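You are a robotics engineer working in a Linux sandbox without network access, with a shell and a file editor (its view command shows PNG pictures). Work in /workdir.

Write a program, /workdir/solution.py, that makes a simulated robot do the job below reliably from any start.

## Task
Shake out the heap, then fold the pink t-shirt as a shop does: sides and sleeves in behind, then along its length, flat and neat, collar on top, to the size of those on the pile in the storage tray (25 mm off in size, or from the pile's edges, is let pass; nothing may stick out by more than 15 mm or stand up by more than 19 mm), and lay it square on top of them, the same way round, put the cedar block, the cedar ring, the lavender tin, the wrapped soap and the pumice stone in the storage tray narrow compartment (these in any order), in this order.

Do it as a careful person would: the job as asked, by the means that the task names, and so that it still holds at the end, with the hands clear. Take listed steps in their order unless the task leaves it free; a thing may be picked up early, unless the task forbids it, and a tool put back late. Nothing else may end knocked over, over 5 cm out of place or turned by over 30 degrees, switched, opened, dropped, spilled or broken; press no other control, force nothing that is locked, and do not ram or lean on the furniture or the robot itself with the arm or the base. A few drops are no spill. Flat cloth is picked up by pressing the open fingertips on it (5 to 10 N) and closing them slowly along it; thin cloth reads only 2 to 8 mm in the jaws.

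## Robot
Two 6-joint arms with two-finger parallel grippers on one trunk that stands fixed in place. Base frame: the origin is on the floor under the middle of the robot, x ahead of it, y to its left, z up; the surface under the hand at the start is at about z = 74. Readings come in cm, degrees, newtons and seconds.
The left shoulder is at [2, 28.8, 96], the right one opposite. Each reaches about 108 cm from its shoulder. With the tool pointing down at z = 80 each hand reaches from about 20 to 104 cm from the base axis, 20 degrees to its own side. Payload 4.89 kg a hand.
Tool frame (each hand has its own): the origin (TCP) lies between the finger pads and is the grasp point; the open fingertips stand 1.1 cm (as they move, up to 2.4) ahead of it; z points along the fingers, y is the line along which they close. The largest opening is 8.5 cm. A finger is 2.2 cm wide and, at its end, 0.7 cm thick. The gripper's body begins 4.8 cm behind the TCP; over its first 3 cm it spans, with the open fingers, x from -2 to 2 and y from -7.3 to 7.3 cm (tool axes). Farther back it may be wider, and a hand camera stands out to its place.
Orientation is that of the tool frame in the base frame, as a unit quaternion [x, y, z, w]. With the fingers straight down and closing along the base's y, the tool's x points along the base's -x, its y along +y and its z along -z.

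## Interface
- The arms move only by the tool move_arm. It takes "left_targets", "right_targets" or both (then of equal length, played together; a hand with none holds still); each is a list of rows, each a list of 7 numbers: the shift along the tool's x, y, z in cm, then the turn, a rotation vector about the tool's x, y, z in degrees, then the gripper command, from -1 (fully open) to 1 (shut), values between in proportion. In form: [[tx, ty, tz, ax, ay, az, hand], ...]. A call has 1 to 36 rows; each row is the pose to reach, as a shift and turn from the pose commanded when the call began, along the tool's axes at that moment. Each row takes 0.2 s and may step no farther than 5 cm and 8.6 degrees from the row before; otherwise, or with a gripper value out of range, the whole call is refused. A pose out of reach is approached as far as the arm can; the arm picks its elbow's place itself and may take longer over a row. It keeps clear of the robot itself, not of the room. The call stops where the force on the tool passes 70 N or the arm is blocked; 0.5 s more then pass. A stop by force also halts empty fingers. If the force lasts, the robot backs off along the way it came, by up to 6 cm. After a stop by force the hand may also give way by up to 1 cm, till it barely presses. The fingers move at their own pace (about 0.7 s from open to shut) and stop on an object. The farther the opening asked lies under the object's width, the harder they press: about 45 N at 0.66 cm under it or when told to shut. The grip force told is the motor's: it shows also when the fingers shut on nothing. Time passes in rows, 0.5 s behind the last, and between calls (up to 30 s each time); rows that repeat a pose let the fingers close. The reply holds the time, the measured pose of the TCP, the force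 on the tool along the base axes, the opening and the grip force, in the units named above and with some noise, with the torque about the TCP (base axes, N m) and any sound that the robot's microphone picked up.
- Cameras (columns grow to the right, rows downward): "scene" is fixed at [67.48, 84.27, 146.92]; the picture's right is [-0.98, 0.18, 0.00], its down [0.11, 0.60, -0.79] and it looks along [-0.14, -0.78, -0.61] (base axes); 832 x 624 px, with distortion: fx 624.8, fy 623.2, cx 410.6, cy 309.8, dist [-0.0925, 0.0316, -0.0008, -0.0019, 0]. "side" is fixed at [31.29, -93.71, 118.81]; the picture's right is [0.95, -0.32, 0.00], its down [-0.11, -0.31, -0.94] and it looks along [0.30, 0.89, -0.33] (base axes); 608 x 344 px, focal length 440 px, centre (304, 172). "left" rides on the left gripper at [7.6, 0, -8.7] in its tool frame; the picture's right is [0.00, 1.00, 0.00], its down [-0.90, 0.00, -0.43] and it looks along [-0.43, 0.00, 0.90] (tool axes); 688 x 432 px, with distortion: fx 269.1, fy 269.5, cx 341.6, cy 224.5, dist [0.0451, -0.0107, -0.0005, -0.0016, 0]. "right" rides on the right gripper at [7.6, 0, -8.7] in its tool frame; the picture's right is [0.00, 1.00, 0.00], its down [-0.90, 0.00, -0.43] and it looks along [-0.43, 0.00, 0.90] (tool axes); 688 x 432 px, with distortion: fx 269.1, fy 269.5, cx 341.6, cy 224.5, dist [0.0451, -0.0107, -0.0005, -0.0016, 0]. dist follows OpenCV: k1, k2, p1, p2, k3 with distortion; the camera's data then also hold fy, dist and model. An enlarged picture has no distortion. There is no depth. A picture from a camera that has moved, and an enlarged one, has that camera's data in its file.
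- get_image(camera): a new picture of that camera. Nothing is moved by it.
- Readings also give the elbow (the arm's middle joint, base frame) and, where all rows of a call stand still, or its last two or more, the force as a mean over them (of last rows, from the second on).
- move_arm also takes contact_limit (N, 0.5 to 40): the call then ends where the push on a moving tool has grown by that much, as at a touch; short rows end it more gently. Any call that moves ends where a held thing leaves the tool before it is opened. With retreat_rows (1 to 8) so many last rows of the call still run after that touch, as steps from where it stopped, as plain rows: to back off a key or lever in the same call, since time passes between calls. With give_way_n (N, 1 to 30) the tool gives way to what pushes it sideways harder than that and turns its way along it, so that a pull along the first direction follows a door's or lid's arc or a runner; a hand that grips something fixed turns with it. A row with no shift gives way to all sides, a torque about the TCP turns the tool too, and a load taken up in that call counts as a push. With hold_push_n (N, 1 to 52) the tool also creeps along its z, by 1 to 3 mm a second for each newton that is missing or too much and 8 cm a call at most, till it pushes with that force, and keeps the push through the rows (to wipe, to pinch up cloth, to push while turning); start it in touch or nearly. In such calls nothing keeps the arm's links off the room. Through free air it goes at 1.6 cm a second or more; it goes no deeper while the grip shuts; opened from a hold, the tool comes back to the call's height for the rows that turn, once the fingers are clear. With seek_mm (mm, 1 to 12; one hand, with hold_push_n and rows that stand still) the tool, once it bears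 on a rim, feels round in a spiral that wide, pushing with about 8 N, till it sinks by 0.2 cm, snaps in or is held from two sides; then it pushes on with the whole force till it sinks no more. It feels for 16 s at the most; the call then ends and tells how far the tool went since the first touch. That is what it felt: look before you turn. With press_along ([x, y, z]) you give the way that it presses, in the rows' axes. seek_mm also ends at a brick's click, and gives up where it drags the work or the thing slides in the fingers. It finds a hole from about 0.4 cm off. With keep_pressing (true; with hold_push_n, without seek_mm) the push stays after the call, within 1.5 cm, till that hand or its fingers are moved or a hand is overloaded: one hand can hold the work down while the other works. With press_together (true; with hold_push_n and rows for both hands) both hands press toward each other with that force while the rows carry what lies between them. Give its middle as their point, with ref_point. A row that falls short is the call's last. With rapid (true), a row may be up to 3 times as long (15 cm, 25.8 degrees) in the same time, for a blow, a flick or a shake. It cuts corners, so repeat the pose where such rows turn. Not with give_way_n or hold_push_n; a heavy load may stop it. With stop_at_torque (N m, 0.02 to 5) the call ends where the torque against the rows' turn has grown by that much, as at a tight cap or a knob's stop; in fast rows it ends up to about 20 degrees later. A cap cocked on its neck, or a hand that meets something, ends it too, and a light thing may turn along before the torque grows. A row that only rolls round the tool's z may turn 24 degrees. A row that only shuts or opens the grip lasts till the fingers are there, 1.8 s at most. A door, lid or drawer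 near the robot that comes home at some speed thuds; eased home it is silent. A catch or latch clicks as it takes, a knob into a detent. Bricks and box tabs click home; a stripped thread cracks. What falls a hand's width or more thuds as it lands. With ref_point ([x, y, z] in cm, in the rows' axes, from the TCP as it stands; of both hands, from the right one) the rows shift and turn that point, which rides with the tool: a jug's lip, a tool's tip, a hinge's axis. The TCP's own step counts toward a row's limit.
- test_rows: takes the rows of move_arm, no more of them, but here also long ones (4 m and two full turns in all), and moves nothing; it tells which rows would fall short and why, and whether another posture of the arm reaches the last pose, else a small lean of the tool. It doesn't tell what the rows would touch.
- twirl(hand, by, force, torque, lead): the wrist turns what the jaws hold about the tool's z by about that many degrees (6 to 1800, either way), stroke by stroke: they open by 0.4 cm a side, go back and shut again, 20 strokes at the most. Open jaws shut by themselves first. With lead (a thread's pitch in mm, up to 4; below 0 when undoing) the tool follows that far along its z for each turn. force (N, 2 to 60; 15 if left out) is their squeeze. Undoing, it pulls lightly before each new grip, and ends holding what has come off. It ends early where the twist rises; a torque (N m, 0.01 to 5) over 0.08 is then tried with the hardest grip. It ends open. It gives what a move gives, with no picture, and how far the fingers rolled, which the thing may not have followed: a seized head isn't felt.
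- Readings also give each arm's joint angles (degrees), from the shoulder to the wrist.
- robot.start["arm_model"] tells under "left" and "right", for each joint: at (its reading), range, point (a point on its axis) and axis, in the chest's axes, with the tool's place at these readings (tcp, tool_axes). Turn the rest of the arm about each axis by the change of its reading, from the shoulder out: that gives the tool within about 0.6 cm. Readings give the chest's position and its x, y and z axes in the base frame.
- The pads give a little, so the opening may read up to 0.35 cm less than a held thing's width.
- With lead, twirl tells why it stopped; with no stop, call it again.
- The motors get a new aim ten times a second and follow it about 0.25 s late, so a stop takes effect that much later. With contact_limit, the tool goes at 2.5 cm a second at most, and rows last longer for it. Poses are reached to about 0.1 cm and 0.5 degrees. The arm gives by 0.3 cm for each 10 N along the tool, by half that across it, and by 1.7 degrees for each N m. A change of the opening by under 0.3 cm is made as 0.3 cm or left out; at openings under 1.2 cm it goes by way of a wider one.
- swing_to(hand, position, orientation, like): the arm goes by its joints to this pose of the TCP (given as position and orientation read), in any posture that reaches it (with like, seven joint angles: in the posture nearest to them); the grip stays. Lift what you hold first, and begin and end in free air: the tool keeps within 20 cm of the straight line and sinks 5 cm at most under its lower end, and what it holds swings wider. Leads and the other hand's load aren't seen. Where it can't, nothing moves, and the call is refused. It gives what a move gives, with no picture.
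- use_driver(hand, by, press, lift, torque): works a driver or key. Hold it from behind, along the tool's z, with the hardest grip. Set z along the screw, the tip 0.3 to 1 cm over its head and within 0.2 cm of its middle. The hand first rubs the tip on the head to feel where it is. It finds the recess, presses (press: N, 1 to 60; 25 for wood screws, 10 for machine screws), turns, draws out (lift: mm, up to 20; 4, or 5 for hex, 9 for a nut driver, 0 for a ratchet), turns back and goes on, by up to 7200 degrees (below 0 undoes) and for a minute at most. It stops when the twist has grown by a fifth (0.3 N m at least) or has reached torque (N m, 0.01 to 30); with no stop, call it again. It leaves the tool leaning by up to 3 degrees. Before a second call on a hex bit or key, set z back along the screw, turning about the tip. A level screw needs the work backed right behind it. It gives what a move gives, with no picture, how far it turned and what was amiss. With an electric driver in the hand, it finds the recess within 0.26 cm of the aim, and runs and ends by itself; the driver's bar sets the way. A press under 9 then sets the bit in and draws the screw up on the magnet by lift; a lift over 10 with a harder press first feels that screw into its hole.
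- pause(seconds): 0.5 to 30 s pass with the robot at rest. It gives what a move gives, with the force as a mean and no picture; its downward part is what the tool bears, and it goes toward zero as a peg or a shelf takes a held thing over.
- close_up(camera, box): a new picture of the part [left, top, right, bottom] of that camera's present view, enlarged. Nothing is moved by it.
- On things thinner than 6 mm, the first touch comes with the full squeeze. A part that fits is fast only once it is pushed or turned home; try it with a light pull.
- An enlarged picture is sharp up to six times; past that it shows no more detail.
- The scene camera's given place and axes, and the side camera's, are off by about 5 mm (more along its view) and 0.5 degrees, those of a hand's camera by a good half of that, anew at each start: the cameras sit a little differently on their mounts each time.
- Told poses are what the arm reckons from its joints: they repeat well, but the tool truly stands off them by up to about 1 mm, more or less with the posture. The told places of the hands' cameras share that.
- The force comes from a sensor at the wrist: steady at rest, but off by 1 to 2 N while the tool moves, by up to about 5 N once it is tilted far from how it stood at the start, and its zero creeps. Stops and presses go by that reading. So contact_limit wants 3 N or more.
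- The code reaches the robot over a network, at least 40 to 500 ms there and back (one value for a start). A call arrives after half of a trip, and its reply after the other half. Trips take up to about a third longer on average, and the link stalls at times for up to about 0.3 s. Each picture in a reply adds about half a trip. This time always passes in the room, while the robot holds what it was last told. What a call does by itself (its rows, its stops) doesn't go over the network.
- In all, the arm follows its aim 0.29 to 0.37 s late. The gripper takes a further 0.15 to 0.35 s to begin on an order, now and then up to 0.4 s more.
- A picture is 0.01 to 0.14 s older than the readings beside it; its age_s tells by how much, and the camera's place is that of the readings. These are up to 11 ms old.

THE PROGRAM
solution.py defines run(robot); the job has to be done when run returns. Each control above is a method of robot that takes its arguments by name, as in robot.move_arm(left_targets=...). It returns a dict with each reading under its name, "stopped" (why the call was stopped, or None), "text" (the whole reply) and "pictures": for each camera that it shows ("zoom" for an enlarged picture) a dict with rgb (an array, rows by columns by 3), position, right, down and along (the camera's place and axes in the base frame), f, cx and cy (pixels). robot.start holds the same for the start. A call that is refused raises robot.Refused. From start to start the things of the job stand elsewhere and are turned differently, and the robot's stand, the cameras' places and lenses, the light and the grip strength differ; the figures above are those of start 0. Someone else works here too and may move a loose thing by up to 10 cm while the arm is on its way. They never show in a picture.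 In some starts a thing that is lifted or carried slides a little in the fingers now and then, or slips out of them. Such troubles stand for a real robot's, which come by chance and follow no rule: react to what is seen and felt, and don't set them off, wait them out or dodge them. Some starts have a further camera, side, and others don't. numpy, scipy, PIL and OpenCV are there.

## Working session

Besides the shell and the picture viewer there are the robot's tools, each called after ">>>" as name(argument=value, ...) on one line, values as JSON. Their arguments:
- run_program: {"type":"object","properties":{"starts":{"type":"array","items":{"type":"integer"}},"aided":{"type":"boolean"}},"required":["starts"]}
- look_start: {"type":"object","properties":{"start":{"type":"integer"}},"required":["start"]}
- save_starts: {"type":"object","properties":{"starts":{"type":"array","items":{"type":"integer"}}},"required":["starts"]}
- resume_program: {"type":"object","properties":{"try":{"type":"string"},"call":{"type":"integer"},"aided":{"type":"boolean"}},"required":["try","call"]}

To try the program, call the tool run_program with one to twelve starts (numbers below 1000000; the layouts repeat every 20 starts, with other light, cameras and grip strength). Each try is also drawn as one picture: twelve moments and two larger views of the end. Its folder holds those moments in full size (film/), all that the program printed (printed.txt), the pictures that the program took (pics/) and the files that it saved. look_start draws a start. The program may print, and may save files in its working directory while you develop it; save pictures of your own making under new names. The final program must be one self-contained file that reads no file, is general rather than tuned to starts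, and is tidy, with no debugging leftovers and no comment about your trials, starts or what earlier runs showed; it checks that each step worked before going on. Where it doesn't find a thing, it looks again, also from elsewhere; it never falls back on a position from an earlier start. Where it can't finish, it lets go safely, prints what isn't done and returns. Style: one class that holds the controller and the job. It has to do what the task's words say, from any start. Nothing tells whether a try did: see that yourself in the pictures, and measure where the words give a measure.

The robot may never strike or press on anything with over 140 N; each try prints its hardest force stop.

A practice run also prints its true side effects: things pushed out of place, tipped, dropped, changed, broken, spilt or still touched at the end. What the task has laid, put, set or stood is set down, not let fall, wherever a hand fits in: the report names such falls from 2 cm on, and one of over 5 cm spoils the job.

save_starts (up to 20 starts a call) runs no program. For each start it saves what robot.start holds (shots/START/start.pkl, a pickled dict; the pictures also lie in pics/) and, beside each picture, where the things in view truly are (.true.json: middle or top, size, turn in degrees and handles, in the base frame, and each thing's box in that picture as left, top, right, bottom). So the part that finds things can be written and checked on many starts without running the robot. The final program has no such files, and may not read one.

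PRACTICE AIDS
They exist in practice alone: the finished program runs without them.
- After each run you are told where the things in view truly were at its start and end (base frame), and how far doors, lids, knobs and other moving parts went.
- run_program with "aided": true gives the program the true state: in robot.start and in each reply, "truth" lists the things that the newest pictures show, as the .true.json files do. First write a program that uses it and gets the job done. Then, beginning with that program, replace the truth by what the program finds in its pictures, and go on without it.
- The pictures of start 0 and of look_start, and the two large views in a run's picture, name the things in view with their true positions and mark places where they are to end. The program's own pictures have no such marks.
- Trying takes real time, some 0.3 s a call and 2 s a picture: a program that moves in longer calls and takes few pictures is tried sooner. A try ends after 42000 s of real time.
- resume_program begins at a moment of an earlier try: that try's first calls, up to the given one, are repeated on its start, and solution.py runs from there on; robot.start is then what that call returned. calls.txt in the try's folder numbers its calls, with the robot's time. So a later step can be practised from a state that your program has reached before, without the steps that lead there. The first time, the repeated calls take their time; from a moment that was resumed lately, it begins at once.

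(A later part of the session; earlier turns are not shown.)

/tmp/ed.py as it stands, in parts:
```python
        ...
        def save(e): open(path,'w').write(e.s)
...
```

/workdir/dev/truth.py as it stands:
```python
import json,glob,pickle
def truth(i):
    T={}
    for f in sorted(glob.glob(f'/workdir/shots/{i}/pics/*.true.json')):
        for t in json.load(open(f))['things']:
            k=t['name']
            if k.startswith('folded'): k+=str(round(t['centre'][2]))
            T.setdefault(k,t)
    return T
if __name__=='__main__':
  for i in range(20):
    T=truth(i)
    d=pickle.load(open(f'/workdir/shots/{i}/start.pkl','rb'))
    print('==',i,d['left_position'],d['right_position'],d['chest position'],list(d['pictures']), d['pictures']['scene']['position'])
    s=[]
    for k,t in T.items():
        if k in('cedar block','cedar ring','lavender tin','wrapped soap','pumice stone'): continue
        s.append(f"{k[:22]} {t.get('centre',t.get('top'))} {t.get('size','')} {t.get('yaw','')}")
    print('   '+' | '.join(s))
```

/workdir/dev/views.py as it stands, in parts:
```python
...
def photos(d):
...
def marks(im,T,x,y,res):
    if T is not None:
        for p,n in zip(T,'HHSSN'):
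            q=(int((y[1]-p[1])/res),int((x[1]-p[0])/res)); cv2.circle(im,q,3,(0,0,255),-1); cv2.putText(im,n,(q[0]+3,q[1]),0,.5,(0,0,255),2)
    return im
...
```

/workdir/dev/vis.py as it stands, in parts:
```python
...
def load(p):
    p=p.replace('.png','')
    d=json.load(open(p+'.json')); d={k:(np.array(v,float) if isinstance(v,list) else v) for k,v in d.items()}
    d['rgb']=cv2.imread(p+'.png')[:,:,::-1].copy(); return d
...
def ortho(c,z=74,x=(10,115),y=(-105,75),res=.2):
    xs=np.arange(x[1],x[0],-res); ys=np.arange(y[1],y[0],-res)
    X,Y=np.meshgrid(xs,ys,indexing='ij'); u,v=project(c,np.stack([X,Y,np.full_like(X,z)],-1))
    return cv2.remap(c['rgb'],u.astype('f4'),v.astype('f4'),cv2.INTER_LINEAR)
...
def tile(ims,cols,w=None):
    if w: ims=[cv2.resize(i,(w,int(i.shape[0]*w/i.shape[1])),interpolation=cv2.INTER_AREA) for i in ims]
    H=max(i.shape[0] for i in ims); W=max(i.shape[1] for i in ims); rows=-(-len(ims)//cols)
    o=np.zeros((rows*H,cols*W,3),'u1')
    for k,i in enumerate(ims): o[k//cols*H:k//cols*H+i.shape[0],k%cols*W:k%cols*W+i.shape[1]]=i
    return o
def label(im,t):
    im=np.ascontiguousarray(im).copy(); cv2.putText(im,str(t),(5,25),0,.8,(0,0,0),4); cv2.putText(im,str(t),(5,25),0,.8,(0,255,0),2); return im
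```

```bash
cd /workdir; cat dev/main.py dev/wrap.py dev/x8.py > solution.py; cp dev/main.py dev/main_v6.py; (timeout 500 python3 dev/mock.py 1 | tail -3) & (timeout 500 python3 dev/mock.py 19 | tail -3); wait; grep -c "" /tmp/mock1/log.txt; grep -E "Traceback|stopped:|folding the|job is done|not done" /tmp/mock1/log.txt /tmp/mock19/log.txt
```

```text
clock 425 real 26
time 424.7999999999994
   !! call 77 row 0: arms gap 1.6
clock 429 real 27
time 428.6999999999996
442
/tmp/mock1/log.txt:stopped: the fingers did not catch the cloth
/tmp/mock1/log.txt:the job is done
/tmp/mock19/log.txt:stopped: the fingers did not catch the cloth
/tmp/mock19/log.txt:the job is done
```

```bash
cd /workdir; timeout 500 python3 dev/mock.py 1 | grep '!!'; grep -B8 -A3 "#77 " /tmp/mock1/log.txt | cut -c1-230
```

```text
   !! call 71 row 8: arms gap 1.9
   !! call 72 row 0: arms gap 1.0
   !! call 73 row 0: arms gap 2.9
   !! call 74 row 0: arms gap 2.6
   !! call 75 row 0: arms gap 2.8
   !! call 76 row 12: arms gap 2.9
   !! call 77 row 0: arms gap 1.6
   21s c218.4 #72 n7   | l [59.3 29.1 73.5 -5.9 -12.4 -4.3] e0.0 F[0.0 0.0 0.0] w8.5 g0 | r [30.2 32.1 73.5 -5.9 -0.4 -4.3] e0.0 F[0.0 0.0 0.0] w8.5 g0 
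   21s c225.5 #73 n13 {hold_push_n:9}  | l [58.7 25.2 74.0 -5.9 -13.0 -10.7] e1.0 F[0.0 0.0 0.0] w1.7 g0 | r [29.8 28.2 74.0 -5.9 -1.1 -10.7] e1.0 F[0.0 0.0 0.0] w1.7 g0 
   21s c226.2 #74 n1   | l [58.7 25.2 74.0 -5.9 -13.0 -10.7] e0.0 F[-3.8 0.4 0.0] w0.5 g40 | r [29.8 28.2 74.0 -5.9 -1.1 -10.7] e0.0 F[3.8 -0.4 -0.0] w0.5 g40 
        T ([32.6 12.8 74.3] [57.6 5.0 74.3] [43.1 24.9 74.3] [43.1 26.1 74.3] [46.5 34.8 74.3]) {'centre': [44.0, 12.5, 74.8], 'top_z': np.float64(79.0), 'lies_open': 0.12}
   21s c230.5 #75 n19   | l [55.3 -1.2 114.0 0.1 -12.0 -0.0] e0.0 F[-5.0 -0.0 0.0] w0.5 g40 | r [25.5 -1.2 114.0 0.1 -0.0 -0.0] e0.0 F[5.0 0.0 -0.0] w0.5 g40 
        T ([32.6 12.8 74.3] [57.5 4.8 74.3] [27.1 3.6 101.8] [56.2 -3.7 100.7] [42.1 1.5 106.8]) {'centre': [42.3, 1.8, 92.0], 'top_z': np.float64(115.3), 'lies_open': 0.12}
   22s c234.6 #76 n18   | l [24.2 -20.3 114.0 84.1 -22.2 -7.0] e0.0 F[-0.8 -6.7 -0.0] w0.5 g40 | r [21.1 -50.0 114.0 84.1 -5.8 31.0] e0.0 F[0.8 6.7 0.0] w0.5 g40 
        T ([20.7 -15.2 74.3] [47.9 -4.6 74.3] [23.9 -47.2 101.0] [26.0 -18.4 100.6] [22.1 -33.5 106.6]) {'centre': [26.1, -28.0, 92.4], 'top_z': np.float64(115.7), 'lies_open': 0.12}
   22s c238.3 #77 n16   | l [55.7 -23.6 80.4 84.1 -22.6 -0.3] e0.0 F[-0.4 -4.4 -0.0] w0.5 g40 | r [52.6 -53.3 80.4 84.1 -24.9 2.6] e0.0 F[0.4 4.4 0.0] w0.5 g40 
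        T ([20.8 -15.3 74.3] [47.9 -4.3 74.3] [44.5 -43.7 78.6] [52.9 -16.6 74.7] [48.3 -36.2 78.6]) {'centre': [38.5, -29.6, 77.7], 'top_z': np.float64(83.7), 'lies_open': 0.12}
> release ({left:1 right:-1} 4.0) 
   22s c240.0 #78 n6   | l [57.6 -23.6 92.0 84.1 -16.7 -4.6] e0.0 F[0.0 0.0 0.0] w4.0 g0 | r [54.7 -53.5 92.0 84.1 -24.9 -0.0] e0.0 F[0.0 0.0 0.0] w4.0 g0 
```

>>> run_program(starts=[61,63,68,74,75,79], aided=true)

```text
start 61: the program ran to its end; ended at 1299 s after 575 calls; force stops 0; side effects: none; picture: runs/016_start61/film.png
truly, at the start (base frame, cm): pink t-shirt middle [42.7, 12.8, 78.4], its own corners (two of the hem, then the upper outer ends) [[33.3, 12.0, 74.3], [43.7, 14.6, 74.2], [34.6, 0.2, 75.2], [35.8, 18.7, 74.1]], the middle of its top edge [53.6, 9.6, 74.4], 12% lying open; cedar block middle [77.1, -22.9, 75.9], turned -94.0 degrees; storage tray narrow compartment top [45.6, -16.1, 74.5], turned -96.0 degrees; cedar ring middle [81.8, -38.7, 75.7], turned -102.0 degrees; lavender tin middle [83.1, -28.8, 76.0], turned -102.0 degrees; wrapped soap middle [75.7, -32.8, 75.9], turned -94.0 degrees; pumice stone middle [74.4, -42.7, 76.2], turned -94.0 degrees; small board middle [79.1, -33.3, 74.4], turned -98.0 degrees; folded pink t-shirt middle [43.2, -37.3, 77.4], turned -96.0 degrees; blue scarf middle [61.9, -67.9, 76.7], its own corners [[68.5, -60.9, 74.4], [52.9, -61.7, 74.4], [53.3, -72.6, 74.4], [71.6, -75.4, 74.6]], 28% lying open; folded pink t-shirt middle [43.9, -37.8, 75.4], turned -97.0 degrees; storage tray middle [43.7, -33.0, 75.5], turned -96.0 degrees; shallow tub middle [61.5, -68.1, 76.5], turned -90.0 degrees
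truly, at the end (base frame, cm): pink t-shirt middle [37.4, 36.8, 77.2], its own corners (two of the hem, then the upper outer ends) [[32.3, 27.1, 80.7], [40.8, 26.8, 76.7], [42.7, 54.8, 74.1], [35.6, 37.6, 74.4]], the middle of its top edge [26.3, 35.8, 74.2], 20% lying open; cedar block middle [31.3, -14.2, 75.6], turned -7.0 degrees; storage tray narrow compartment top [45.6, -16.1, 74.5], turned -96.0 degrees; cedar ring middle [81.1, -37.6, 75.7], turned -107.0 degrees; lavender tin middle [73.2, -20.1, 75.9], turned -88.0 degrees; wrapped soap middle [45.3, -15.8, 75.6], turned -7.0 degrees; pumice stone middle [74.8, -41.5, 76.2], turned -97.0 degrees; folded pink t-shirt middle [43.2, -37.3, 77.4], turned -96.0 degrees
capped take_lowest
clock 1299 real 12989

start 63: the program ran to its end; ended at 531 s after 247 calls; force stops 0; side effects: none; picture: runs/016_start63/film.png
truly, at the start (base frame, cm): pink t-shirt middle [52.7, 12.7, 78.4], its own corners (two of the hem, then the upper outer ends) [[43.3, 12.0, 74.3], [53.7, 14.6, 74.2], [44.6, 0.2, 75.2], [45.8, 18.7, 74.1]], the middle of its top edge [63.6, 9.6, 74.4], 12% lying open; cedar block middle [79.1, -21.0, 75.9], turned -86.0 degrees; storage tray narrow compartment top [52.1, -18.2, 74.5], turned -88.0 degrees; cedar ring middle [85.9, -36.0, 75.7], turned -94.0 degrees; lavender tin middle [85.9, -26.0, 76.0], turned -94.0 degrees; wrapped soap middle [79.1, -31.0, 75.9], turned -86.0 degrees; pumice stone middle [79.1, -41.0, 76.2], turned -86.0 degrees; folded pink t-shirt middle [52.6, -39.5, 77.4], turned -88.0 degrees; storage tray middle [52.5, -35.2, 75.5], turned -88.0 degrees; folded pink t-shirt middle [53.3, -39.0, 75.4], turned -89.0 degrees; small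 board middle [82.5, -31.0, 74.4], turned -90.0 degrees; clothes tub middle [60.7, 40.3, 78.5], turned -110.0 degrees
truly, at the end (base frame, cm): pink t-shirt middle [41.7, 32.9, 77.5], its own corners (two of the hem, then the upper outer ends) [[39.9, 22.3, 81.2], [43.3, 26.8, 78.6], [64.7, 41.1, 74.2], [39.1, 28.1, 74.1]], the middle of its top edge [46.1, 42.8, 74.2], 15% lying open; cedar block middle [37.8, -18.4, 75.6], turned 2.0 degrees; storage tray narrow compartment top [52.1, -18.2, 74.5], turned -88.0 degrees; cedar ring middle [54.6, -18.2, 75.4], turned -73.0 degrees; lavender tin middle [61.2, -17.9, 75.7], turned -93.0 degrees; wrapped soap middle [46.9, -18.2, 75.6], turned 1.0 degrees; pumice stone middle [67.8, -17.7, 75.9], turned 1.0 degrees; folded pink t-shirt middle [52.6, -39.5, 77.4], turned -88.0 degrees
capped take_lowest
clock 531 real 9353

start 68: the program ran to its end; ended at 457 s after 236 calls; force stops 0; side effects: none; picture: runs/016_start68/film.png
truly, at the start (base frame, cm): pink t-shirt middle [54.3, -1.8, 78.4], its own corners (two of the hem, then the upper outer ends) [[63.7, -1.0, 74.3], [53.3, -3.6, 74.2], [62.4, 10.8, 75.2], [61.2, -7.7, 74.1]], the middle of its top edge [43.4, 1.4, 74.4], 12% lying open; cedar block middle [79.0, -30.9, 75.9], turned -86.0 degrees; storage tray narrow compartment top [53.1, -28.5, 74.5], turned -92.0 degrees; cedar ring middle [85.7, -46.0, 75.7], turned -94.0 degrees; lavender tin middle [85.8, -36.0, 76.0], turned -94.0 degrees; wrapped soap middle [79.0, -40.9, 75.9], turned -86.0 degrees; pumice stone middle [78.9, -50.9, 76.2], turned -86.0 degrees; folded pink t-shirt middle [52.4, -49.8, 77.4], turned -91.0 degrees; storage tray middle [52.6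, -45.5, 75.5], turned -92.0 degrees; folded pink t-shirt middle [53.3, -49.8, 75.4], turned -92.0 degrees
truly, at the end (base frame, cm): pink t-shirt middle [56.8, 12.6, 77.2], its own corners (two of the hem, then the upper outer ends) [[53.7, -7.5, 75.6], [52.3, -1.3, 74.2], [59.7, 33.8, 77.6], [54.4, 1.1, 74.1]], the middle of its top edge [60.8, 32.8, 74.1], 17% lying open; cedar block middle [67.5, -29.2, 75.6], turned -2.0 degrees; storage tray narrow compartment top [53.1, -28.6, 74.5], turned -91.0 degrees; cedar ring middle [53.0, -28.8, 75.4], turned -91.0 degrees; lavender tin middle [59.2, -28.9, 75.7], turned -26.0 degrees; wrapped soap middle [38.0, -28.6, 75.6], turned 179.0 degrees; pumice stone middle [45.9, -28.4, 75.9], turned -1.0 degrees; folded pink t-shirt middle [52.4, -49.9, 77.4], turned -91.0 degrees
capped take_lowest
clock 457 real 8817

start 74: the program ran to its end; ended at 567 s after 270 calls; force stops 0; side effects: tee tray was pushed out of place; scarf tub was pushed out of place; gift scarf was pushed out of place; picture: runs/016_start74/film.png
truly, at the start (base frame, cm): pink t-shirt middle [49.3, 13.2, 78.4], its own corners (two of the hem, then the upper outer ends) [[58.7, 14.0, 74.3], [48.3, 11.4, 74.2], [57.4, 25.7, 75.2], [56.2, 7.3, 74.1]], the middle of its top edge [38.4, 16.4, 74.4], 12% lying open; cedar block middle [85.7, -18.4, 75.9], turned -113.0 degrees; storage tray narrow compartment top [47.6, -13.8, 74.5], turned -91.0 degrees; cedar ring middle [85.1, -34.8, 75.7], turned -121.0 degrees; lavender tin middle [89.6, -25.9, 76.0], turned -121.0 degrees; wrapped soap middle [81.2, -27.3, 75.9], turned -113.0 degrees; pumice stone middle [76.8, -36.3, 76.2], turned -113.0 degrees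; folded pink t-shirt middle [47.0, -35.1, 77.4], turned -91.0 degrees; folded pink t-shirt middle [47.8, -35.1, 75.4], turned -92.0 degrees; storage tray middle [47.2, -30.8, 75.5], turned -91.0 degrees; small board middle [84.3, -28.8, 74.4], turned -117.0 degrees; clothes tub middle [62.9, 46.1, 78.5], turned -61.0 degrees
truly, at the end (base frame, cm): pink t-shirt middle [51.2, 30.0, 77.8], its own corners (two of the hem, then the upper outer ends) [[55.6, 25.7, 85.6], [49.9, 17.3, 75.2], [54.7, 39.8, 74.9], [57.5, 37.6, 74.6]], the middle of its top edge [54.2, 40.0, 74.2], 15% lying open; cedar block middle [34.0, -9.6, 75.6], turned 2.0 degrees; storage tray narrow compartment top [49.2, -8.7, 74.5], turned -88.0 degrees; cedar ring middle [57.7, -8.5, 75.4], turned -119.0 degrees; lavender tin middle [63.9, -8.2, 75.7], turned -118.0 degrees; wrapped soap middle [42.7, -9.2, 75.6], turned 3.0 degrees; pumice stone middle [50.7, -8.8, 75.9], turned 3.0 degrees; folded pink t-shirt middle [50.4, -32.4, 77.4], turned -87.0 degrees
capped take_lowest
clock 567 real 11343

start 75: the program ran to its end; ended at 614 s after 300 calls; force stops 0; side effects: none; picture: runs/016_start75/film.png
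truly, at the start (base frame, cm): pink t-shirt middle [52.7, 17.7, 78.4], its own corners (two of the hem, then the upper outer ends) [[43.3, 17.0, 74.3], [53.7, 19.6, 74.2], [44.6, 5.2, 75.2], [45.8, 23.7, 74.1]], the middle of its top edge [63.6, 14.6, 74.4], 12% lying open; cedar block middle [80.4, -14.7, 75.9], turned -58.0 degrees; storage tray narrow compartment top [51.0, -13.8, 74.5], turned -88.0 degrees; cedar ring middle [93.4, -24.7, 75.7], turned -66.0 degrees; lavender tin middle [88.7, -15.9, 76.0], turned -66.0 degrees; wrapped soap middle [85.1, -23.5, 75.9], turned -58.0 degrees; pumice stone middle [89.8, -32.4, 76.2], turned -58.0 degrees; folded pink t-shirt middle [51.5, -35.2, 77.4], turned -88.0 degrees; folded pink t-shirt middle [52.2, -34.7, 75.4], turned -89.0 degrees; storage tray middle [51.5, -30.8, 75.5], turned -88.0 degrees; clothes tub middle [62.3, 46.2, 78.5], turned -89.0 degrees
truly, at the end (base frame, cm): pink t-shirt middle [56.0, 18.7, 77.4], its own corners (two of the hem, then the upper outer ends) [[52.6, 46.8, 74.2], [56.7, 34.7, 74.1], [56.7, 16.4, 81.8], [55.1, 7.3, 80.6]], the middle of its top edge [57.3, 6.4, 74.5], 19% lying open; cedar block middle [36.0, -14.7, 75.6], turned 2.0 degrees; storage tray narrow compartment top [51.0, -13.8, 74.5], turned -88.0 degrees; cedar ring middle [51.6, -14.0, 75.4], turned -64.0 degrees; lavender tin middle [57.9, -13.8, 75.7], turned -64.0 degrees; wrapped soap middle [65.7, -13.6, 75.6], turned 1.0 degrees; pumice stone middle [44.7, -14.5, 75.9], turned 2.0 degrees; folded pink t-shirt middle [51.5, -35.2, 77.4], turned -88.0 degrees
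clock 614 real 12938

start 79: the program ran to its end; ended at 1590 s after 626 calls; force stops 0; side effects: none; picture: runs/016_start79/film.png
truly, at the start (base frame, cm): pink t-shirt middle [49.3, -6.8, 78.4], its own corners (two of the hem, then the upper outer ends) [[58.7, -6.0, 74.3], [48.3, -8.6, 74.2], [57.4, 5.7, 75.2], [56.2, -12.7, 74.1]], the middle of its top edge [38.4, -3.6, 74.4], 12% lying open; cedar block middle [74.1, -36.0, 75.9], turned -86.0 degrees; storage tray narrow compartment top [46.3, -30.5, 74.5], turned -89.0 degrees; cedar ring middle [80.9, -51.0, 75.7], turned -94.0 degrees; lavender tin middle [80.9, -41.0, 76.0], turned -94.0 degrees; wrapped soap middle [74.1, -46.0, 75.9], turned -86.0 degrees; pumice stone middle [74.1, -56.0, 76.2], turned -86.0 degrees; folded pink t-shirt middle [46.7, -51.8, 77.4], turned -88.0 degrees; folded pink t-shirt middle [47.4, -51.4, 75.4], turned -89.0 degrees; storage tray middle [46.6, -47.5, 75.5], turned -89.0 degrees; clothes tub middle [61.8, 23.3, 78.5], turned -100.0 degrees; small board middle [77.5, -46.0, 74.4], turned -90.0 degrees
truly, at the end (base frame, cm): pink t-shirt middle [46.0, -50.5, 80.2], its own corners (two of the hem, then the upper outer ends) [[57.8, -44.2, 79.0], [56.1, -62.7, 79.2], [49.6, -46.8, 80.1], [46.4, -54.4, 79.2]], the middle of its top edge [63.1, -51.7, 79.3], 26% lying open; cedar block middle [31.0, -30.8, 75.6], turned 1.0 degrees; storage tray narrow compartment top [46.2, -30.5, 74.5], turned -89.0 degrees; cedar ring middle [80.6, -50.2, 75.7], turned -97.0 degrees; lavender tin middle [80.6, -40.7, 76.0], turned -96.0 degrees; wrapped soap middle [74.0, -45.3, 75.9], turned -87.0 degrees; pumice stone middle [73.9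, -55.3, 76.2], turned -96.0 degrees; folded pink t-shirt middle [46.6, -51.8, 77.4], turned -88.0 degrees
clock 1589 real 15687
```

```bash
cd /workdir; cat dev/lg.sh; for s in 61 63 68 74 75 79; do echo "=== $s"; grep -E "^> (grab_heap|grab_tip|lay_diagonal|shake_by|lay_flat|fold_first|fold_second|fold_hem|lay_on_pile|take_back|let_go)|^< (match_|judge|measure_fold |neckband)|^[a-z]" runs/016_start$s/log.txt | grep -v "^< match_spread (None None)" | sed -E 's/<\([0-9, ]*\)>//g' | cut -c1-130 | uniq -c | head -60; done
```

```text
#!/bin/bash
# lg.sh RUNDIR [from-pattern]: compact log
awk -v p="${2:-.}" 'f||$0~p{f=1;print}' $1/log.txt | grep -v "photo #\|^< view_cloth\|^> view_cloth\|File \|~~\|\^\^" | awk '/^        T/{t=$0;next}{if(t)print t;t="";print}END{if(t)print t}' | sed -E "s/ +/ /g; s/\{'centre': [^]]*\], //; s/'//g; s/ e0\.[0-4]//g" | cut -c1-230
=== 61
      1 < measure_fold ([43.2 -37.1 -6.4] [35.8 27.5]) 
      1 > grab_heap ([43.0 13.2]) 
      1 > lay_diagonal () 
      1 > grab_tip ( ) 
      1 > lay_diagonal () 
      1 < match_diagonal [79.5 -5.8 126.6] 
      1 > shake_by_shoulders ({left:[55.8 54.0] right:[30.0 34.0]}) 
      1 > lay_flat () {left_yaw:0.000}
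      1 > grab_tip ( ) 
      1 > let_go () 
      1 < measure_fold ([43.2 -37.1 -6.3] [36.0 27.4]) 
      1 putting the wrapped soap away: something is in its way in the compartment
      1 putting the pumice stone away: it has slipped out of the fingers
      1 putting the cedar ring away: something is in its way in the compartment
      1 putting the lavender tin away: something is in its way in the compartment
      1 putting the wrapped soap away: something is in its way in the compartment
      1 putting the pumice stone away: something is in its way in the compartment
      1 putting the cedar ring away: something is in its way in the compartment
      1 putting the lavender tin away: it has slipped out of the fingers
      1 putting the wrapped soap away: something is in its way in the compartment
      1 putting the pumice stone away: something is in its way in the compartment
      1 putting the cedar ring away: something is in its way in the compartment
      1 putting the lavender tin away: something is in its way in the compartment
      1 putting the wrapped soap away: it has slipped out of the fingers
      1 putting the pumice stone away: something is in its way in the compartment
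      1 putting the cedar ring away: something is in its way in the compartment
      1 putting the lavender tin away: something is in its way in the compartment
      1 putting the pumice stone away: something is in its way in the compartment
      1 putting the cedar ring away: something is in its way in the compartment
      1 putting the lavender tin away: something is in its way in the compartment
      1 not done: the cedar block, the wrapped soap, the pumice stone, the cedar ring, the lavender tin
=== 63
      1 < measure_fold ([52.8 -39.3 2.1] [35.5 27.0]) 
      1 > grab_heap ([53.3 12.4]) 
      1 > lay_diagonal () 
      1 > grab_tip ( ) 
      1 > lay_diagonal () 
      1 > grab_tip ( ) 
      1 > let_go () 
      1 < measure_fold ([52.8 -39.4 2.1] [35.5 27.0]) 
      2 putting the pumice stone away: it has slipped out of the fingers
      1 putting the pumice stone away: something is in its way in the compartment
      1 the job is done
=== 68
      1 < measure_fold ([51.8 -50.0 -0.6] [36.1 27.9]) 
      1 > grab_heap ([53.3 -0.4]) 
      1 > lay_diagonal () 
      1 > grab_tip ( ) 
      1 > lay_diagonal () 
      1 > grab_tip ( ) 
      1 > let_go () 
      1 < measure_fold ([51.9 -50.1 -1.2] [36.2 28.0]) 
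      1 putting the cedar block away: it has been moved
      1 putting the cedar block away: it has slipped out of the fingers
      1 not done: the lavender tin
=== 74
      1 < measure_fold ([46.7 -35.3 -0.4] [35.9 27.4]) 
      1 > grab_heap ([48.3 14.5]) 
      1 > lay_diagonal () 
      1 < match_diagonal [88.9 0.9 131.2] 
      1 > shake_by_shoulders ({left:[60.2 58.4] right:[35.5 36.6]}) 
      1 > lay_flat () {left_yaw:0.000}
      1 < match_spread ([45.7 -4.7 94.8] [49.9 -4.3 100.0]) 
      1 < neckband (0.019 1.6 -0.800) 
      1 < neckband (0.010 1.6 -0.800) 
      1 > lay_flat () 
      1 < match_spread ([43.0 -4.2 86.7] [46.3 -4.4 89.1]) 
      1 < neckband (0.079 0.400 -1.2) 
      1 < neckband (0.080 0.800 -0.800) 
      1 > fold_first_side ([57.5 -1.9] [61.8 57.6]) 
      1 > fold_second_side ([45.0 27.7 90.0]  ) 
      1 < measure_fold ([44.0 25.8 94.1] [70.0 27.6]) 
      1 > fold_hem ([44.0 25.8 94.1] [70.0 27.6]  ) 
      1 folding the shirt: what the hand held has slipped out of its fingers
      1 > let_go () 
      1 > grab_heap ([51.0 30.5]) 
      1 > let_go () 
      1 < measure_fold ([50.0 -32.6 3.5] [35.9 27.4]) 
      1 > take_back () 
      1 stopped: the shirt lies where the clothes tub stood
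      1 > let_go () 
      1 not done: the t-shirt
=== 75
      1 < measure_fold ([51.3 -35.8 2.4] [35.8 27.4]) 
      1 > grab_heap ([52.8 16.8]) 
      1 > lay_diagonal () 
      1 < match_diagonal [96.6 1.5 137.7] 
      1 > shake_by_shoulders ({left:[61.8 55.4] right:[39.5 31.2]}) 
      1 > lay_flat () {left_yaw:0.000}
      1 < match_spread ([49.3 -5.4 96.4] [49.7 -5.3 98.3]) 
      1 < neckband (0.096 0.800 -0.000) 
      1 < neckband (0.098 0.400 -1.6) 
      1 > fold_first_side ([63.2 -1.3] [55.0 58.7]) 
      1 > fold_second_side ([49.0 27.6 90.0]  ) 
      1 < measure_fold ([48.7 28.3 91.9] [69.8 27.5]) 
      1 > fold_hem ([48.7 28.3 91.9] [69.8 27.5]  ) 
      1 < measure_fold ([47.9 21.1 95.6] [38.1 28.0]) 
      1 < measure_fold ([51.3 -35.8 2.5] [35.8 27.3]) 
      1 > lay_on_pile ([47.9 21.1 95.6] [38.1 28.0]  ) 
      1 < judge_pile (0.384 2.2 2.0) 
      1 < judge_pile (0.759 2.0 2.5) 
      1 < judge_pile (0.634 3.2 3.0) 
      1 < judge_pile (-0.366 3.4 3.8) 
      1 < measure_fold ([52.5 -35.5 0.9] [38.2 30.2]) 
      1 putting the wrapped soap away: it has slipped out of the fingers
      1 > take_back () 
      1 > let_go () 
      1 stopped: the shirt lies where the clothes tub stood
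      1 > let_go () 
      1 not done: the t-shirt
=== 79
      1 < measure_fold ([46.2 -51.8 2.1] [36.5 28.0]) 
      1 > grab_heap ([48.5 -4.8]) 
      1 > lay_diagonal () 
      1 < match_diagonal [86.7 -19.1 130.3] 
      1 > shake_by_shoulders ({left:[59.0 38.8] right:[34.2 17.3]}) 
      1 > lay_flat () {left_yaw:0.000}
      1 < match_spread ([48.3 -21.0 97.5] [46.4 -20.8 96.8]) 
      1 < neckband (0.007 1.6 -1.6) 
      1 < neckband (0.010 -0.000 -1.6) 
      1 > lay_flat () 
      1 < match_spread ([46.9 -20.8 91.3] [46.3 -20.5 91.4]) 
      1 < neckband (0.061 0.800 -0.400) 
      1 < neckband (0.062 0.400 -0.800) 
      1 > fold_first_side ([61.5 -17.9] [59.5 42.6]) 
      1 > fold_second_side ([45.0 9.7 90.0]  ) 
      1 < measure_fold ([44.3 10.7 90.1] [69.3 28.1]) 
      1 > fold_hem ([44.3 10.7 90.1] [69.3 28.1]  ) 
      1 < measure_fold ([44.2 16.9 90.6] [37.1 29.8]) 
      1 < measure_fold ([46.3 -51.7 2.2] [36.6 27.9]) 
      1 > lay_on_pile ([44.2 16.9 90.6] [37.1 29.8]  ) 
      1 < judge_pile (2.0 4.7 3.5) 
      1 < judge_pile (0.889 4.9 3.2) 
      1 < judge_pile (-0.111 4.2 3.2) 
      1 < judge_pile (-2.9 6.4 4.8) 
      1 < measure_fold ([48.2 -51.2 -0.2] [40.4 29.0]) 
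      1 putting the wrapped soap away: something is in its way in the compartment
      1 putting the pumice stone away: something is in its way in the compartment
      1 putting the cedar ring away: something is in its way in the compartment
      1 putting the lavender tin away: something is in its way in the compartment
      1 putting the wrapped soap away: it is no longer where it was seen
      1 putting the pumice stone away: something is in its way in the compartment
      1 putting the cedar ring away: something is in its way in the compartment
      1 putting the lavender tin away: something is in its way in the compartment
      1 putting the wrapped soap away: something is in its way in the compartment
      1 putting the pumice stone away: something is in its way in the compartment
      1 putting the cedar ring away: something is in its way in the compartment
      1 putting the lavender tin away: something is in its way in the compartment
      1 putting the wrapped soap away: something is in its way in the compartment
      1 putting the pumice stone away: something is in its way in the compartment
      1 putting the cedar ring away: something is in its way in the compartment
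      1 putting the lavender tin away: something is in its way in the compartment
      1 putting the wrapped soap away: something is in its way in the compartment
      1 putting the pumice stone away: something is in its way in the compartment
      1 putting the cedar ring away: something is in its way in the compartment
      1 not done: the cedar block, the wrapped soap, the pumice stone, the cedar ring, the lavender tin
```

```bash
cd /workdir; cat dev/views.py; python3 dev/views.py runs/016_start61 runs/016_start63 runs/016_start68
```

```text
"""python3 dev/views.py RUNDIR [out] : all view_cloth pairs as orthos with truth marks."""
import sys,re,glob; sys.path.insert(0,'/workdir/dev')
from vis import *
def photos(d):
    L=open(d+'/log.txt').read().split('\n')
    P=[p for p in sorted(glob.glob(d+'/pics/*.png')) if '/000_' not in p and ('left' in p or 'right' in p)]
    n=-1; ctx=''; T=None; out=[]
    for l in L:
        if l.startswith('        T'):
            T=np.array([[float(v) for v in g.split()] for g in re.findall(r'\[([-\d. ]+)\]',l)[:5]])
        if l.startswith('> '): ctx=l.split()[1]
        if l.startswith('   photo'):
            n+=1
            if n<len(P): out.append((ctx,P[n],T,l.split()[1]))
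    return out
def pair(a,b,x,y,res,z=74.4):
    A,B=load(a),load(b); ia,ib=ortho(A,z,x,y,res),ortho(B,z,x,y,res)
    mid=(A['position'][1]+B['position'][1])/2
    c=int((y[1]-mid)/res); im=ib.copy(); im[:,:c]=ia[:,:c]; return im
def marks(im,T,x,y,res):
    if T is not None:
        for p,n in zip(T,'HHSSN'):
            q=(int((y[1]-p[1])/res),int((x[1]-p[0])/res)); cv2.circle(im,q,3,(0,0,255),-1); cv2.putText(im,n,(q[0]+3,q[1]),0,.5,(0,0,255),2)
    return im
def views(d,res=.22):
    P=photos(d); ims=[]
    for k in range(len(P)-1):
        if P[k][0]=='view_cloth' and 'left' in P[k][1] and P[k+1][0]=='view_cloth':
            m=(load(P[k][1])['position']+load(P[k+1][1])['position'])/2
            x=(m[0]-36,m[0]+42); y=(m[1]-46,m[1]+46)
            ims.append(label(marks(grid(pair(P[k][1],P[k+1][1],x,y,res),x,y,res),P[k+1][2],x,y,res),'    '+d.split('/')[-1][4:]+P[k][3]))
    return ims
if __name__=='__main__':
    ims=[]
    for a in sys.argv[1:]:
        d,*sel=a.split(':'); v=views(d)
        ims+= [v[int(i)] for i in sel[0].split(',')] if sel else v
    save('/workdir/dev/o.png',tile(ims,min(4,len(ims))))
```

View /workdir/dev/o.png

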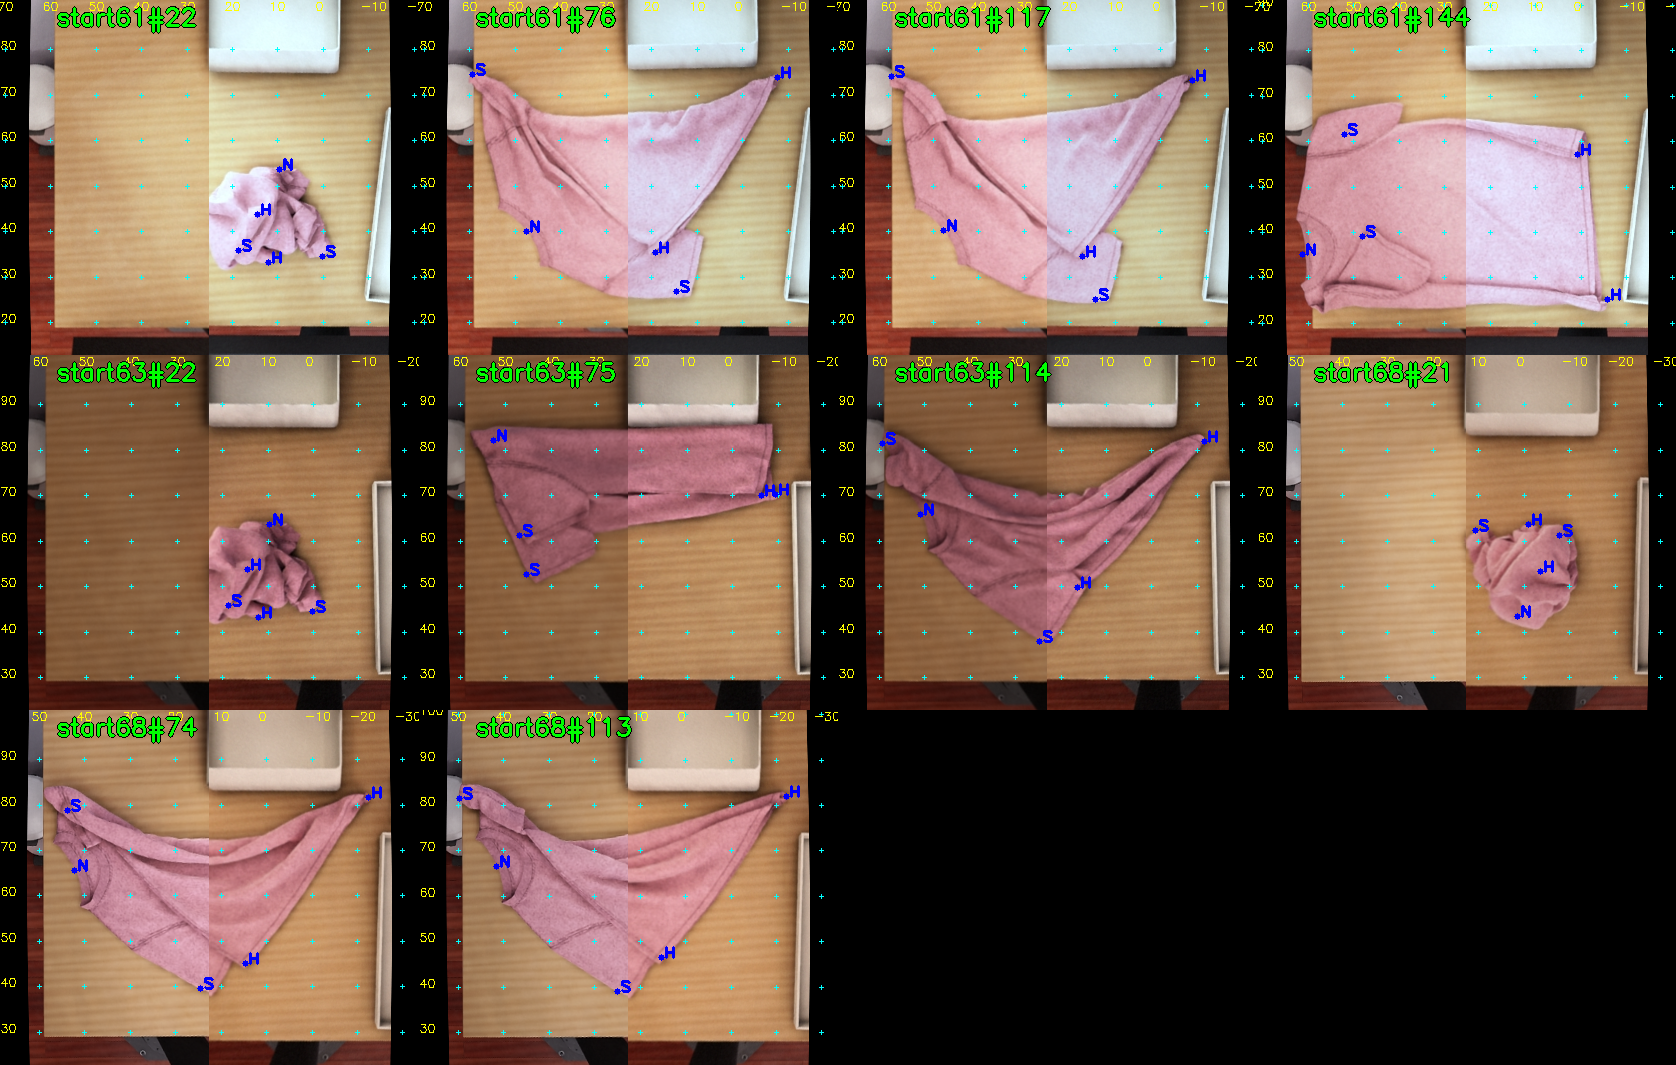

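```bash
cd /workdir; cat > dev/z1.py <<'EOF'
from views import *
ims=[]
for a in sys.argv[1:]:
    d,n,box=a.split(':'); x0,x1,y0,y1=map(float,box.split(',')); P=photos('runs/'+d)
    k=[i for i,p in enumerate(P) if p[3]=='#'+n][0]; res=max(x1-x0,y1-y0)/520
    im=ortho(load(P[k][1]),74.5,(x0,x1),(y0,y1),res); im=np.clip(im*(190/np.percentile(im[...,0],90)),0,255).astype('u1')
    ims.append(label(marks(im,P[k][2],(x0,x1),(y0,y1),res),a.split(':')[0][4:]+'#'+n))
save('dev/o.png',tile(ims,3))
EOF
python3 dev/z1.py 016_start68:74:45,90,10,55 016_start68:113:45,90,10,55 016_start63:114:45,90,20,65 015_start41:75:35,80,20,65 014_start29:65:45,90,20,65 014_start35:65:45,90,25,70; dev/lg.sh runs/016_start68 grab_heap | grep -v "^<\|^> pinch " | head -75
```

```text
> grab_heap ([53.3 -0.4]) 
 112s c34.9 #24 n5 | l [47.9 57.5 116.1 -90.0 -0.2 0.0] F[0.3 -0.3 -0.4] w8.52 g0 | r [48.8 2.2 109.7 89.9 -0.2 -9.7] F[-0.1 0.6 -0.2] w8.52 g0 
 117s c36.5 #26 n3 | l [48.1 57.7 116.0 -90.0 -0.1 0.1] F[-0.1 -0.1 -0.5] w8.52 g0 | r [57.8 2.3 109.7 90.2 -0.2 -9.0] F[0.0 0.4 -0.5] w8.52 g0 
> heap_top ((pic pic) [53.3 -0.4]) 
 399s c43.7 #28 n7 | r [51.7 -2.5 83.0 90.2 0.4 -0.2] F[-0.1 -0.1 0.1] w0.32 g9 
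 T ([63.7 -1.0 74.3] [53.3 -3.6 74.2] [62.2 10.9 75.2] [61.2 -7.7 74.1] [43.4 1.4 74.4]) top_z: 86.1, lies_open: 0.12}
> take_lowest (right) {bunched:True}
 560s c47.9 #29 n16 | l [48.0 57.6 116.0 -89.6 -0.1 0.1] F[0.0 0.0 -0.2] w8.52 g0 | r [38.2 18.7 138.1 89.6 14.1 17.4] F[-0.3 -0.1 -1.6] w0.32 g9 
 T ([39.7 23.8 103.1] [35.3 25.8 105.2] [31.7 16.1 99.3] [45.4 18.6 95.8] [31.0 11.4 103.7]) top_z: 139.6, lies_open: 0.09}
 766s c52.9 #31 n21 | l [47.7 6.5 110.8 -51.1 -0.1 0.2] F[0.0 -0.3 -0.1] w8.52 g0 | r [71.0 -21.7 89.0 89.8 0.1 0.1] F[-0.7 0.4 -0.9] w0.32 g9 
 T ([58.5 2.1 74.2] [54.2 3.3 74.2] [46.9 -3.8 74.1] [63.7 -1.8 74.1] [48.2 -11.6 74.2]) top_z: 90.7, lies_open: 0.18}
> pinch_tip (left [47.2 -6.2] [-0.8 0.5]) 
 899s c55.8 #34 n9 | l [47.4 -6.4 74.0 -32.6 0.3 -0.2] F[0.2 0.4 0.3] w6.0 g0 
 T ([58.5 2.1 74.2] [54.2 3.3 74.2] [47.0 -4.1 74.1] [63.7 -1.8 74.1] [48.2 -11.6 74.2]) top_z: 90.7, lies_open: 0.18}
 1156s c61.1 #36 n13 {hold_push_n:9} | l [47.3 -6.4 74.2 -32.9 0.2 -0.3] e0.5 F[0.2 -2.2 8.2] w1.16 g2 
 T ([58.5 2.1 74.2] [54.2 3.4 74.2] [46.4 -5.1 74.2] [63.7 -1.8 74.1] [48.7 -10.3 74.2]) top_z: 90.7, lies_open: 0.17}
 1261s c63.4 #38 n1 | l [47.3 -6.4 74.2 -32.9 -0.2 -0.3] F[0.9 -0.9 8.0] w0.52 g29 
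 T ([58.5 2.1 74.2] [54.2 3.4 74.2] [46.1 -5.4 74.2] [63.7 -1.8 74.1] [48.7 -10.2 74.2]) top_z: 90.7, lies_open: 0.17}
> take_lowest (left) 
 1345s c65.5 #40 n6 | l [47.2 -6.3 93.7 -32.9 -0.6 0.1] e0.5 F[0.0 -0.8 -0.9] w0.48 g29 | r [65.1 -17.9 102.0 90.3 -0.2 -0.0] F[-0.2 0.2 -0.1] w8.52 g0 
 T ([65.1 -1.5 74.2] [61.7 3.0 74.2] [46.0 -5.3 93.8] [67.8 -7.6 74.1] [48.6 -6.2 89.0]) top_z: 97.0, lies_open: 0.18}
 1475s c69.0 #42 n13 | l [50.6 -14.6 152.0 -90.1 37.9 -32.4] F[-0.5 0.9 -2.8] w0.48 g29 | r [48.0 -32.3 116.0 90.3 -0.2 -0.0] F[0.0 -0.2 0.0] w8.52 g0 
 T ([49.4 -13.8 80.9] [40.2 -9.9 103.1] [51.0 -13.3 151.3] [55.8 -11.8 109.8] [51.3 -14.9 147.8]) top_z: 155.1, lies_open: 0.06}
 1644s c73.4 #44 n17 | l [50.9 48.2 117.9 -89.8 0.1 -0.2] F[-0.3 -1.0 -1.3] w0.48 g29 | r [51.2 11.8 110.8 89.8 0.3 -0.0] F[-0.3 0.3 0.1] w8.52 g0 
 T ([49.1 4.6 74.2] [44.3 31.6 74.1] [51.0 49.7 117.9] [47.1 46.9 75.0] [50.0 47.3 112.6]) top_z: 120.6, lies_open: 0.2}
> pinch_tip (right [48.0 6.8] [0.2 -1.0]) 
 1767s c76.5 #47 n9 | r [48.0 6.8 73.9 102.2 0.1 -0.1] F[0.0 0.4 0.3] w6.0 g0 
 T ([48.7 4.7 74.2] [44.3 31.6 74.1] [51.1 49.6 117.8] [47.1 46.9 75.0] [50.0 47.3 112.6]) top_z: 120.6, lies_open: 0.19}
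 1912s c80.4 #49 n13 {hold_push_n:9} | r [48.1 6.9 74.1 102.1 0.2 0.4] e0.5 F[-0.5 0.6 9.1] w1.12 g1 
 T ([47.6 4.6 75.0] [44.3 31.6 74.1] [51.0 49.6 117.9] [47.1 46.9 75.0] [50.0 47.3 112.6]) top_z: 120.6, lies_open: 0.18}
 2001s c82.3 #51 n1 | r [48.0 6.8 74.1 102.1 0.1 0.2] F[0.1 -0.2 6.8] w0.36 g29 
 T ([48.5 4.6 74.6] [44.3 31.6 74.1] [51.0 49.6 117.8] [47.1 46.9 75.0] [50.0 47.3 112.6]) top_z: 120.6, lies_open: 0.18}
> take_lowest (right) 
 2121s c84.5 #53 n7 | l [50.1 37.9 102.0 -90.0 -0.1 0.4] F[-0.5 0.0 0.0] w8.52 g0 | r [48.0 6.8 93.8 102.1 0.1 -0.1] F[-0.3 0.4 -1.0] w0.36 g29 
 T ([48.5 4.6 94.3] [43.4 25.3 74.1] [53.8 41.0 78.3] [47.7 44.0 74.1] [51.3 36.3 82.4]) top_z: 96.2, lies_open: 0.17}
 2290s c88.3 #55 n14 | l [48.0 57.7 115.9 -90.1 -0.2 -0.1] F[-0.4 -0.8 -0.2] w8.52 g0 | r [38.2 18.5 152.0 90.2 27.9 35.0] F[-0.6 -0.9 -2.1] w0.36 g30 
 T ([38.3 16.4 151.1] [40.9 12.9 113.0] [42.4 20.6 78.6] [39.7 15.0 101.0] [40.8 18.5 86.8]) top_z: 154.5, lies_open: 0.07}
 2495s c93.5 #57 n21 | l [54.7 -2.0 111.0 -50.9 0.3 -0.1] F[0.2 -0.3 -0.7] w8.52 g0 | r [77.7 -30.3 118.1 89.9 0.2 0.1] F[-0.6 0.5 -0.6] w0.36 g29 
 T ([77.7 -32.5 118.5] [82.3 -29.1 77.1] [53.2 4.5 74.1] [69.4 -12.2 74.1] [54.4 -0.9 74.2]) top_z: 120.5, lies_open: 0.19}
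> pinch_tip (left [50.2 8.5] [-0.8 0.5]) 
 2623s c96.5 #60 n9 | l [50.1 8.5 74.0 -32.6 -0.2 0.1] F[-0.1 -0.2 0.5] w6.0 g0 
 T ([77.7 -32.5 118.5] [82.3 -29.1 77.1] [53.2 4.5 74.1] [69.4 -12.2 74.1] [54.4 -0.9 74.2]) top_z: 120.5, lies_open: 0.19}
 2833s c101.5 #62 n13 {hold_push_n:9} | l [50.3 8.4 74.2 -32.9 -0.0 -0.5] e0.5 F[-1.6 -1.4 9.4] w1.28 g3 
 T ([77.6 -32.5 118.5] [82.3 -29.0 77.1] [53.7 4.8 74.1] [69.4 -12.2 74.1] [54.4 -0.8 74.2]) top_z: 120.5, lies_open: 0.18}
 2903s c103.2 #64 n1 | l [50.4 8.4 74.2 -33.0 0.3 -0.1] F[-1.2 -0.8 8.8] w0.72 g21 
 T ([77.6 -32.5 118.5] [82.3 -29.0 77.1] [53.8 4.8 74.1] [69.4 -12.2 74.1] [54.4 -0.7 74.2]) top_z: 120.5, lies_open: 0.18}
> lay_diagonal () 
 3080s c106.6 #66 n12 | l [40.3 41.9 125.6 -90.2 -0.2 -0.1] e0.5 F[-0.4 -1.1 -0.7] w0.68 g20 | r [40.0 -18.0 126.1 89.9 -0.1 0.1] F[-0.6 0.4 -0.8] w0.36 g29 
 T ([40.0 -20.3 126.6] [35.9 3.3 89.2] [40.5 39.4 123.2] [37.4 13.7 82.4] [42.7 39.2 109.6]) top_z: 128.8, lies_open: 0.17}
> stretch (16) 
 3213s c110.6 #68 n16 {contact_limit:3.5} | l [40.3 49.9 125.6 -90.0 -0.2 -0.1] F[0.0 -2.5 -1.0] w0.68 g20 | r [40.1 -26.0 126.1 90.0 -0.1 0.2] F[0.0 2.8 -0.5] w0.36 g30 
 T ([40.0 -28.3 126.6] [38.8 4.2 94.9] [40.6 46.8 123.3] [41.9 11.0 89.1] [42.9 41.6 110.3]) top_z: 128.9, lies_open: 0.12}
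 3524s c117.9 #70 n31 | l [81.0 46.4 75.5 -90.2 -0.1 -0.1] F[-0.4 -0.1 0.5] w0.68 g20 | r [80.9 -19.7 75.4 89.8 -0.3 -0.3] e0.5 F[-0.5 0.0 -0.1] w0.36 g29 
 T ([80.9 -21.9 75.9] [45.2 4.7 75.4] [79.1 43.6 74.5] [39.6 14.6 74.9] [65.8 42.2 74.2]) top_z: 78.8, lies_open: 0.45}
> release ({left:1 right:-1}) 
 3615s c120.8 #72 n7 | l [81.0 46.4 91.9 -90.2 -0.0 -0.2] F[-0.2 0.2 -0.7] w3.96 g0 | r [80.9 -19.6 92.0 89.9 -0.1 0.1] F[-0.3 -0.2 -0.4] w4.04 g0 
 T ([81.6 -22.4 74.5] [45.2 4.7 75.4] [78.7 43.7 74.5] [39.6 14.6 74.9] [65.7 42.2 74.2]) top_z: 78.4, lies_open: 0.45}
 3620s c122.9 #73 n6 | l [58.9 31.9 116.8 -90.2 0.1 0.2] F[0.1 -0.2 0.4] w8.48 g0 | r [59.0 -6.7 116.8 89.8 0.1 -0.1] F[-0.2 0.1 -0.2] w8.52 g0 
> match_spread (<(346, 379)> <(346, 379, 2)>) 
 area 1561.4375
> match_diagonal (<(346, 379)> <(346, 379, 2)>) 
 area 1561.4375
> grab_tip (<(346, 379)> <(346, 379, 2)>) 
 3630s c125.2 #77 n5 | l [48.0 57.5 116.0 -90.2 0.1 0.1] F[-0.3 -0.2 -0.4] w8.48 g0 
> pinch_tip (right [77.0 -17.5] [0.5 -0.9]) 
 3660s c128.0 #78 n10 | r [76.9 -17.5 73.9 120.3 -0.1 -0.1] F[-0.6 -0.2 1.1] w6.04 g0 
 T ([81.8 -22.3 74.8] [45.2 4.7 75.4] [78.7 43.7 74.5] [39.6 14.6 74.9] [65.7 42.2 74.2]) top_z: 78.4, lies_open: 0.45}
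 3783s c131.7 #79 n13 {hold_push_n:9} | r [77.2 -17.3 74.3 120.4 0.8 0.2] F[1.8 0.1 7.6] w1.24 g2 
 T ([80.0 -23.3 74.9] [45.2 4.7 75.4] [78.7 43.7 74.5] [39.6 14.6 74.9] [65.7 42.2 74.2]) top_z: 78.4, lies_open: 0.45}
 3860s c133.6 #80 n1 | r [77.2 -17.3 74.3 120.7 0.6 0.3] F[0.4 0.6 9.6] w0.48 g28 
 T ([79.6 -23.4 75.1] [45.2 4.6 75.4] [78.7 43.7 74.5] [39.6 14.6 74.9] [65.7 42.2 74.2]) top_z: 78.4, lies_open: 0.45}
> take_lowest (right) 
 4015s c137.9 #81 n18 | l [48.0 57.6 116.0 -89.6 -0.3 -0.0] F[-0.7 -0.3 0.2] w8.48 g0 | r [38.7 18.8 151.8 89.6 27.9 34.5] e0.7 F[-0.3 -0.8 -1.8] w0.44 g29 
 T ([37.5 14.0 147.5] [45.0 16.5 120.2] [41.8 19.1 84.1] [42.2 13.7 107.8] [36.0 22.4 91.1]) top_z: 154.9, lies_open: 0.06}
 4217s c143.2 #83 n21 | l [54.7 -2.0 111.0 -51.3 0.3 -0.1] F[0.2 -0.1 -0.4] w8.48 g0 | r [78.0 -30.1 118.0 90.2 0.2 0.1] F[-0.7 0.5 -0.8] w0.44 g29 
```

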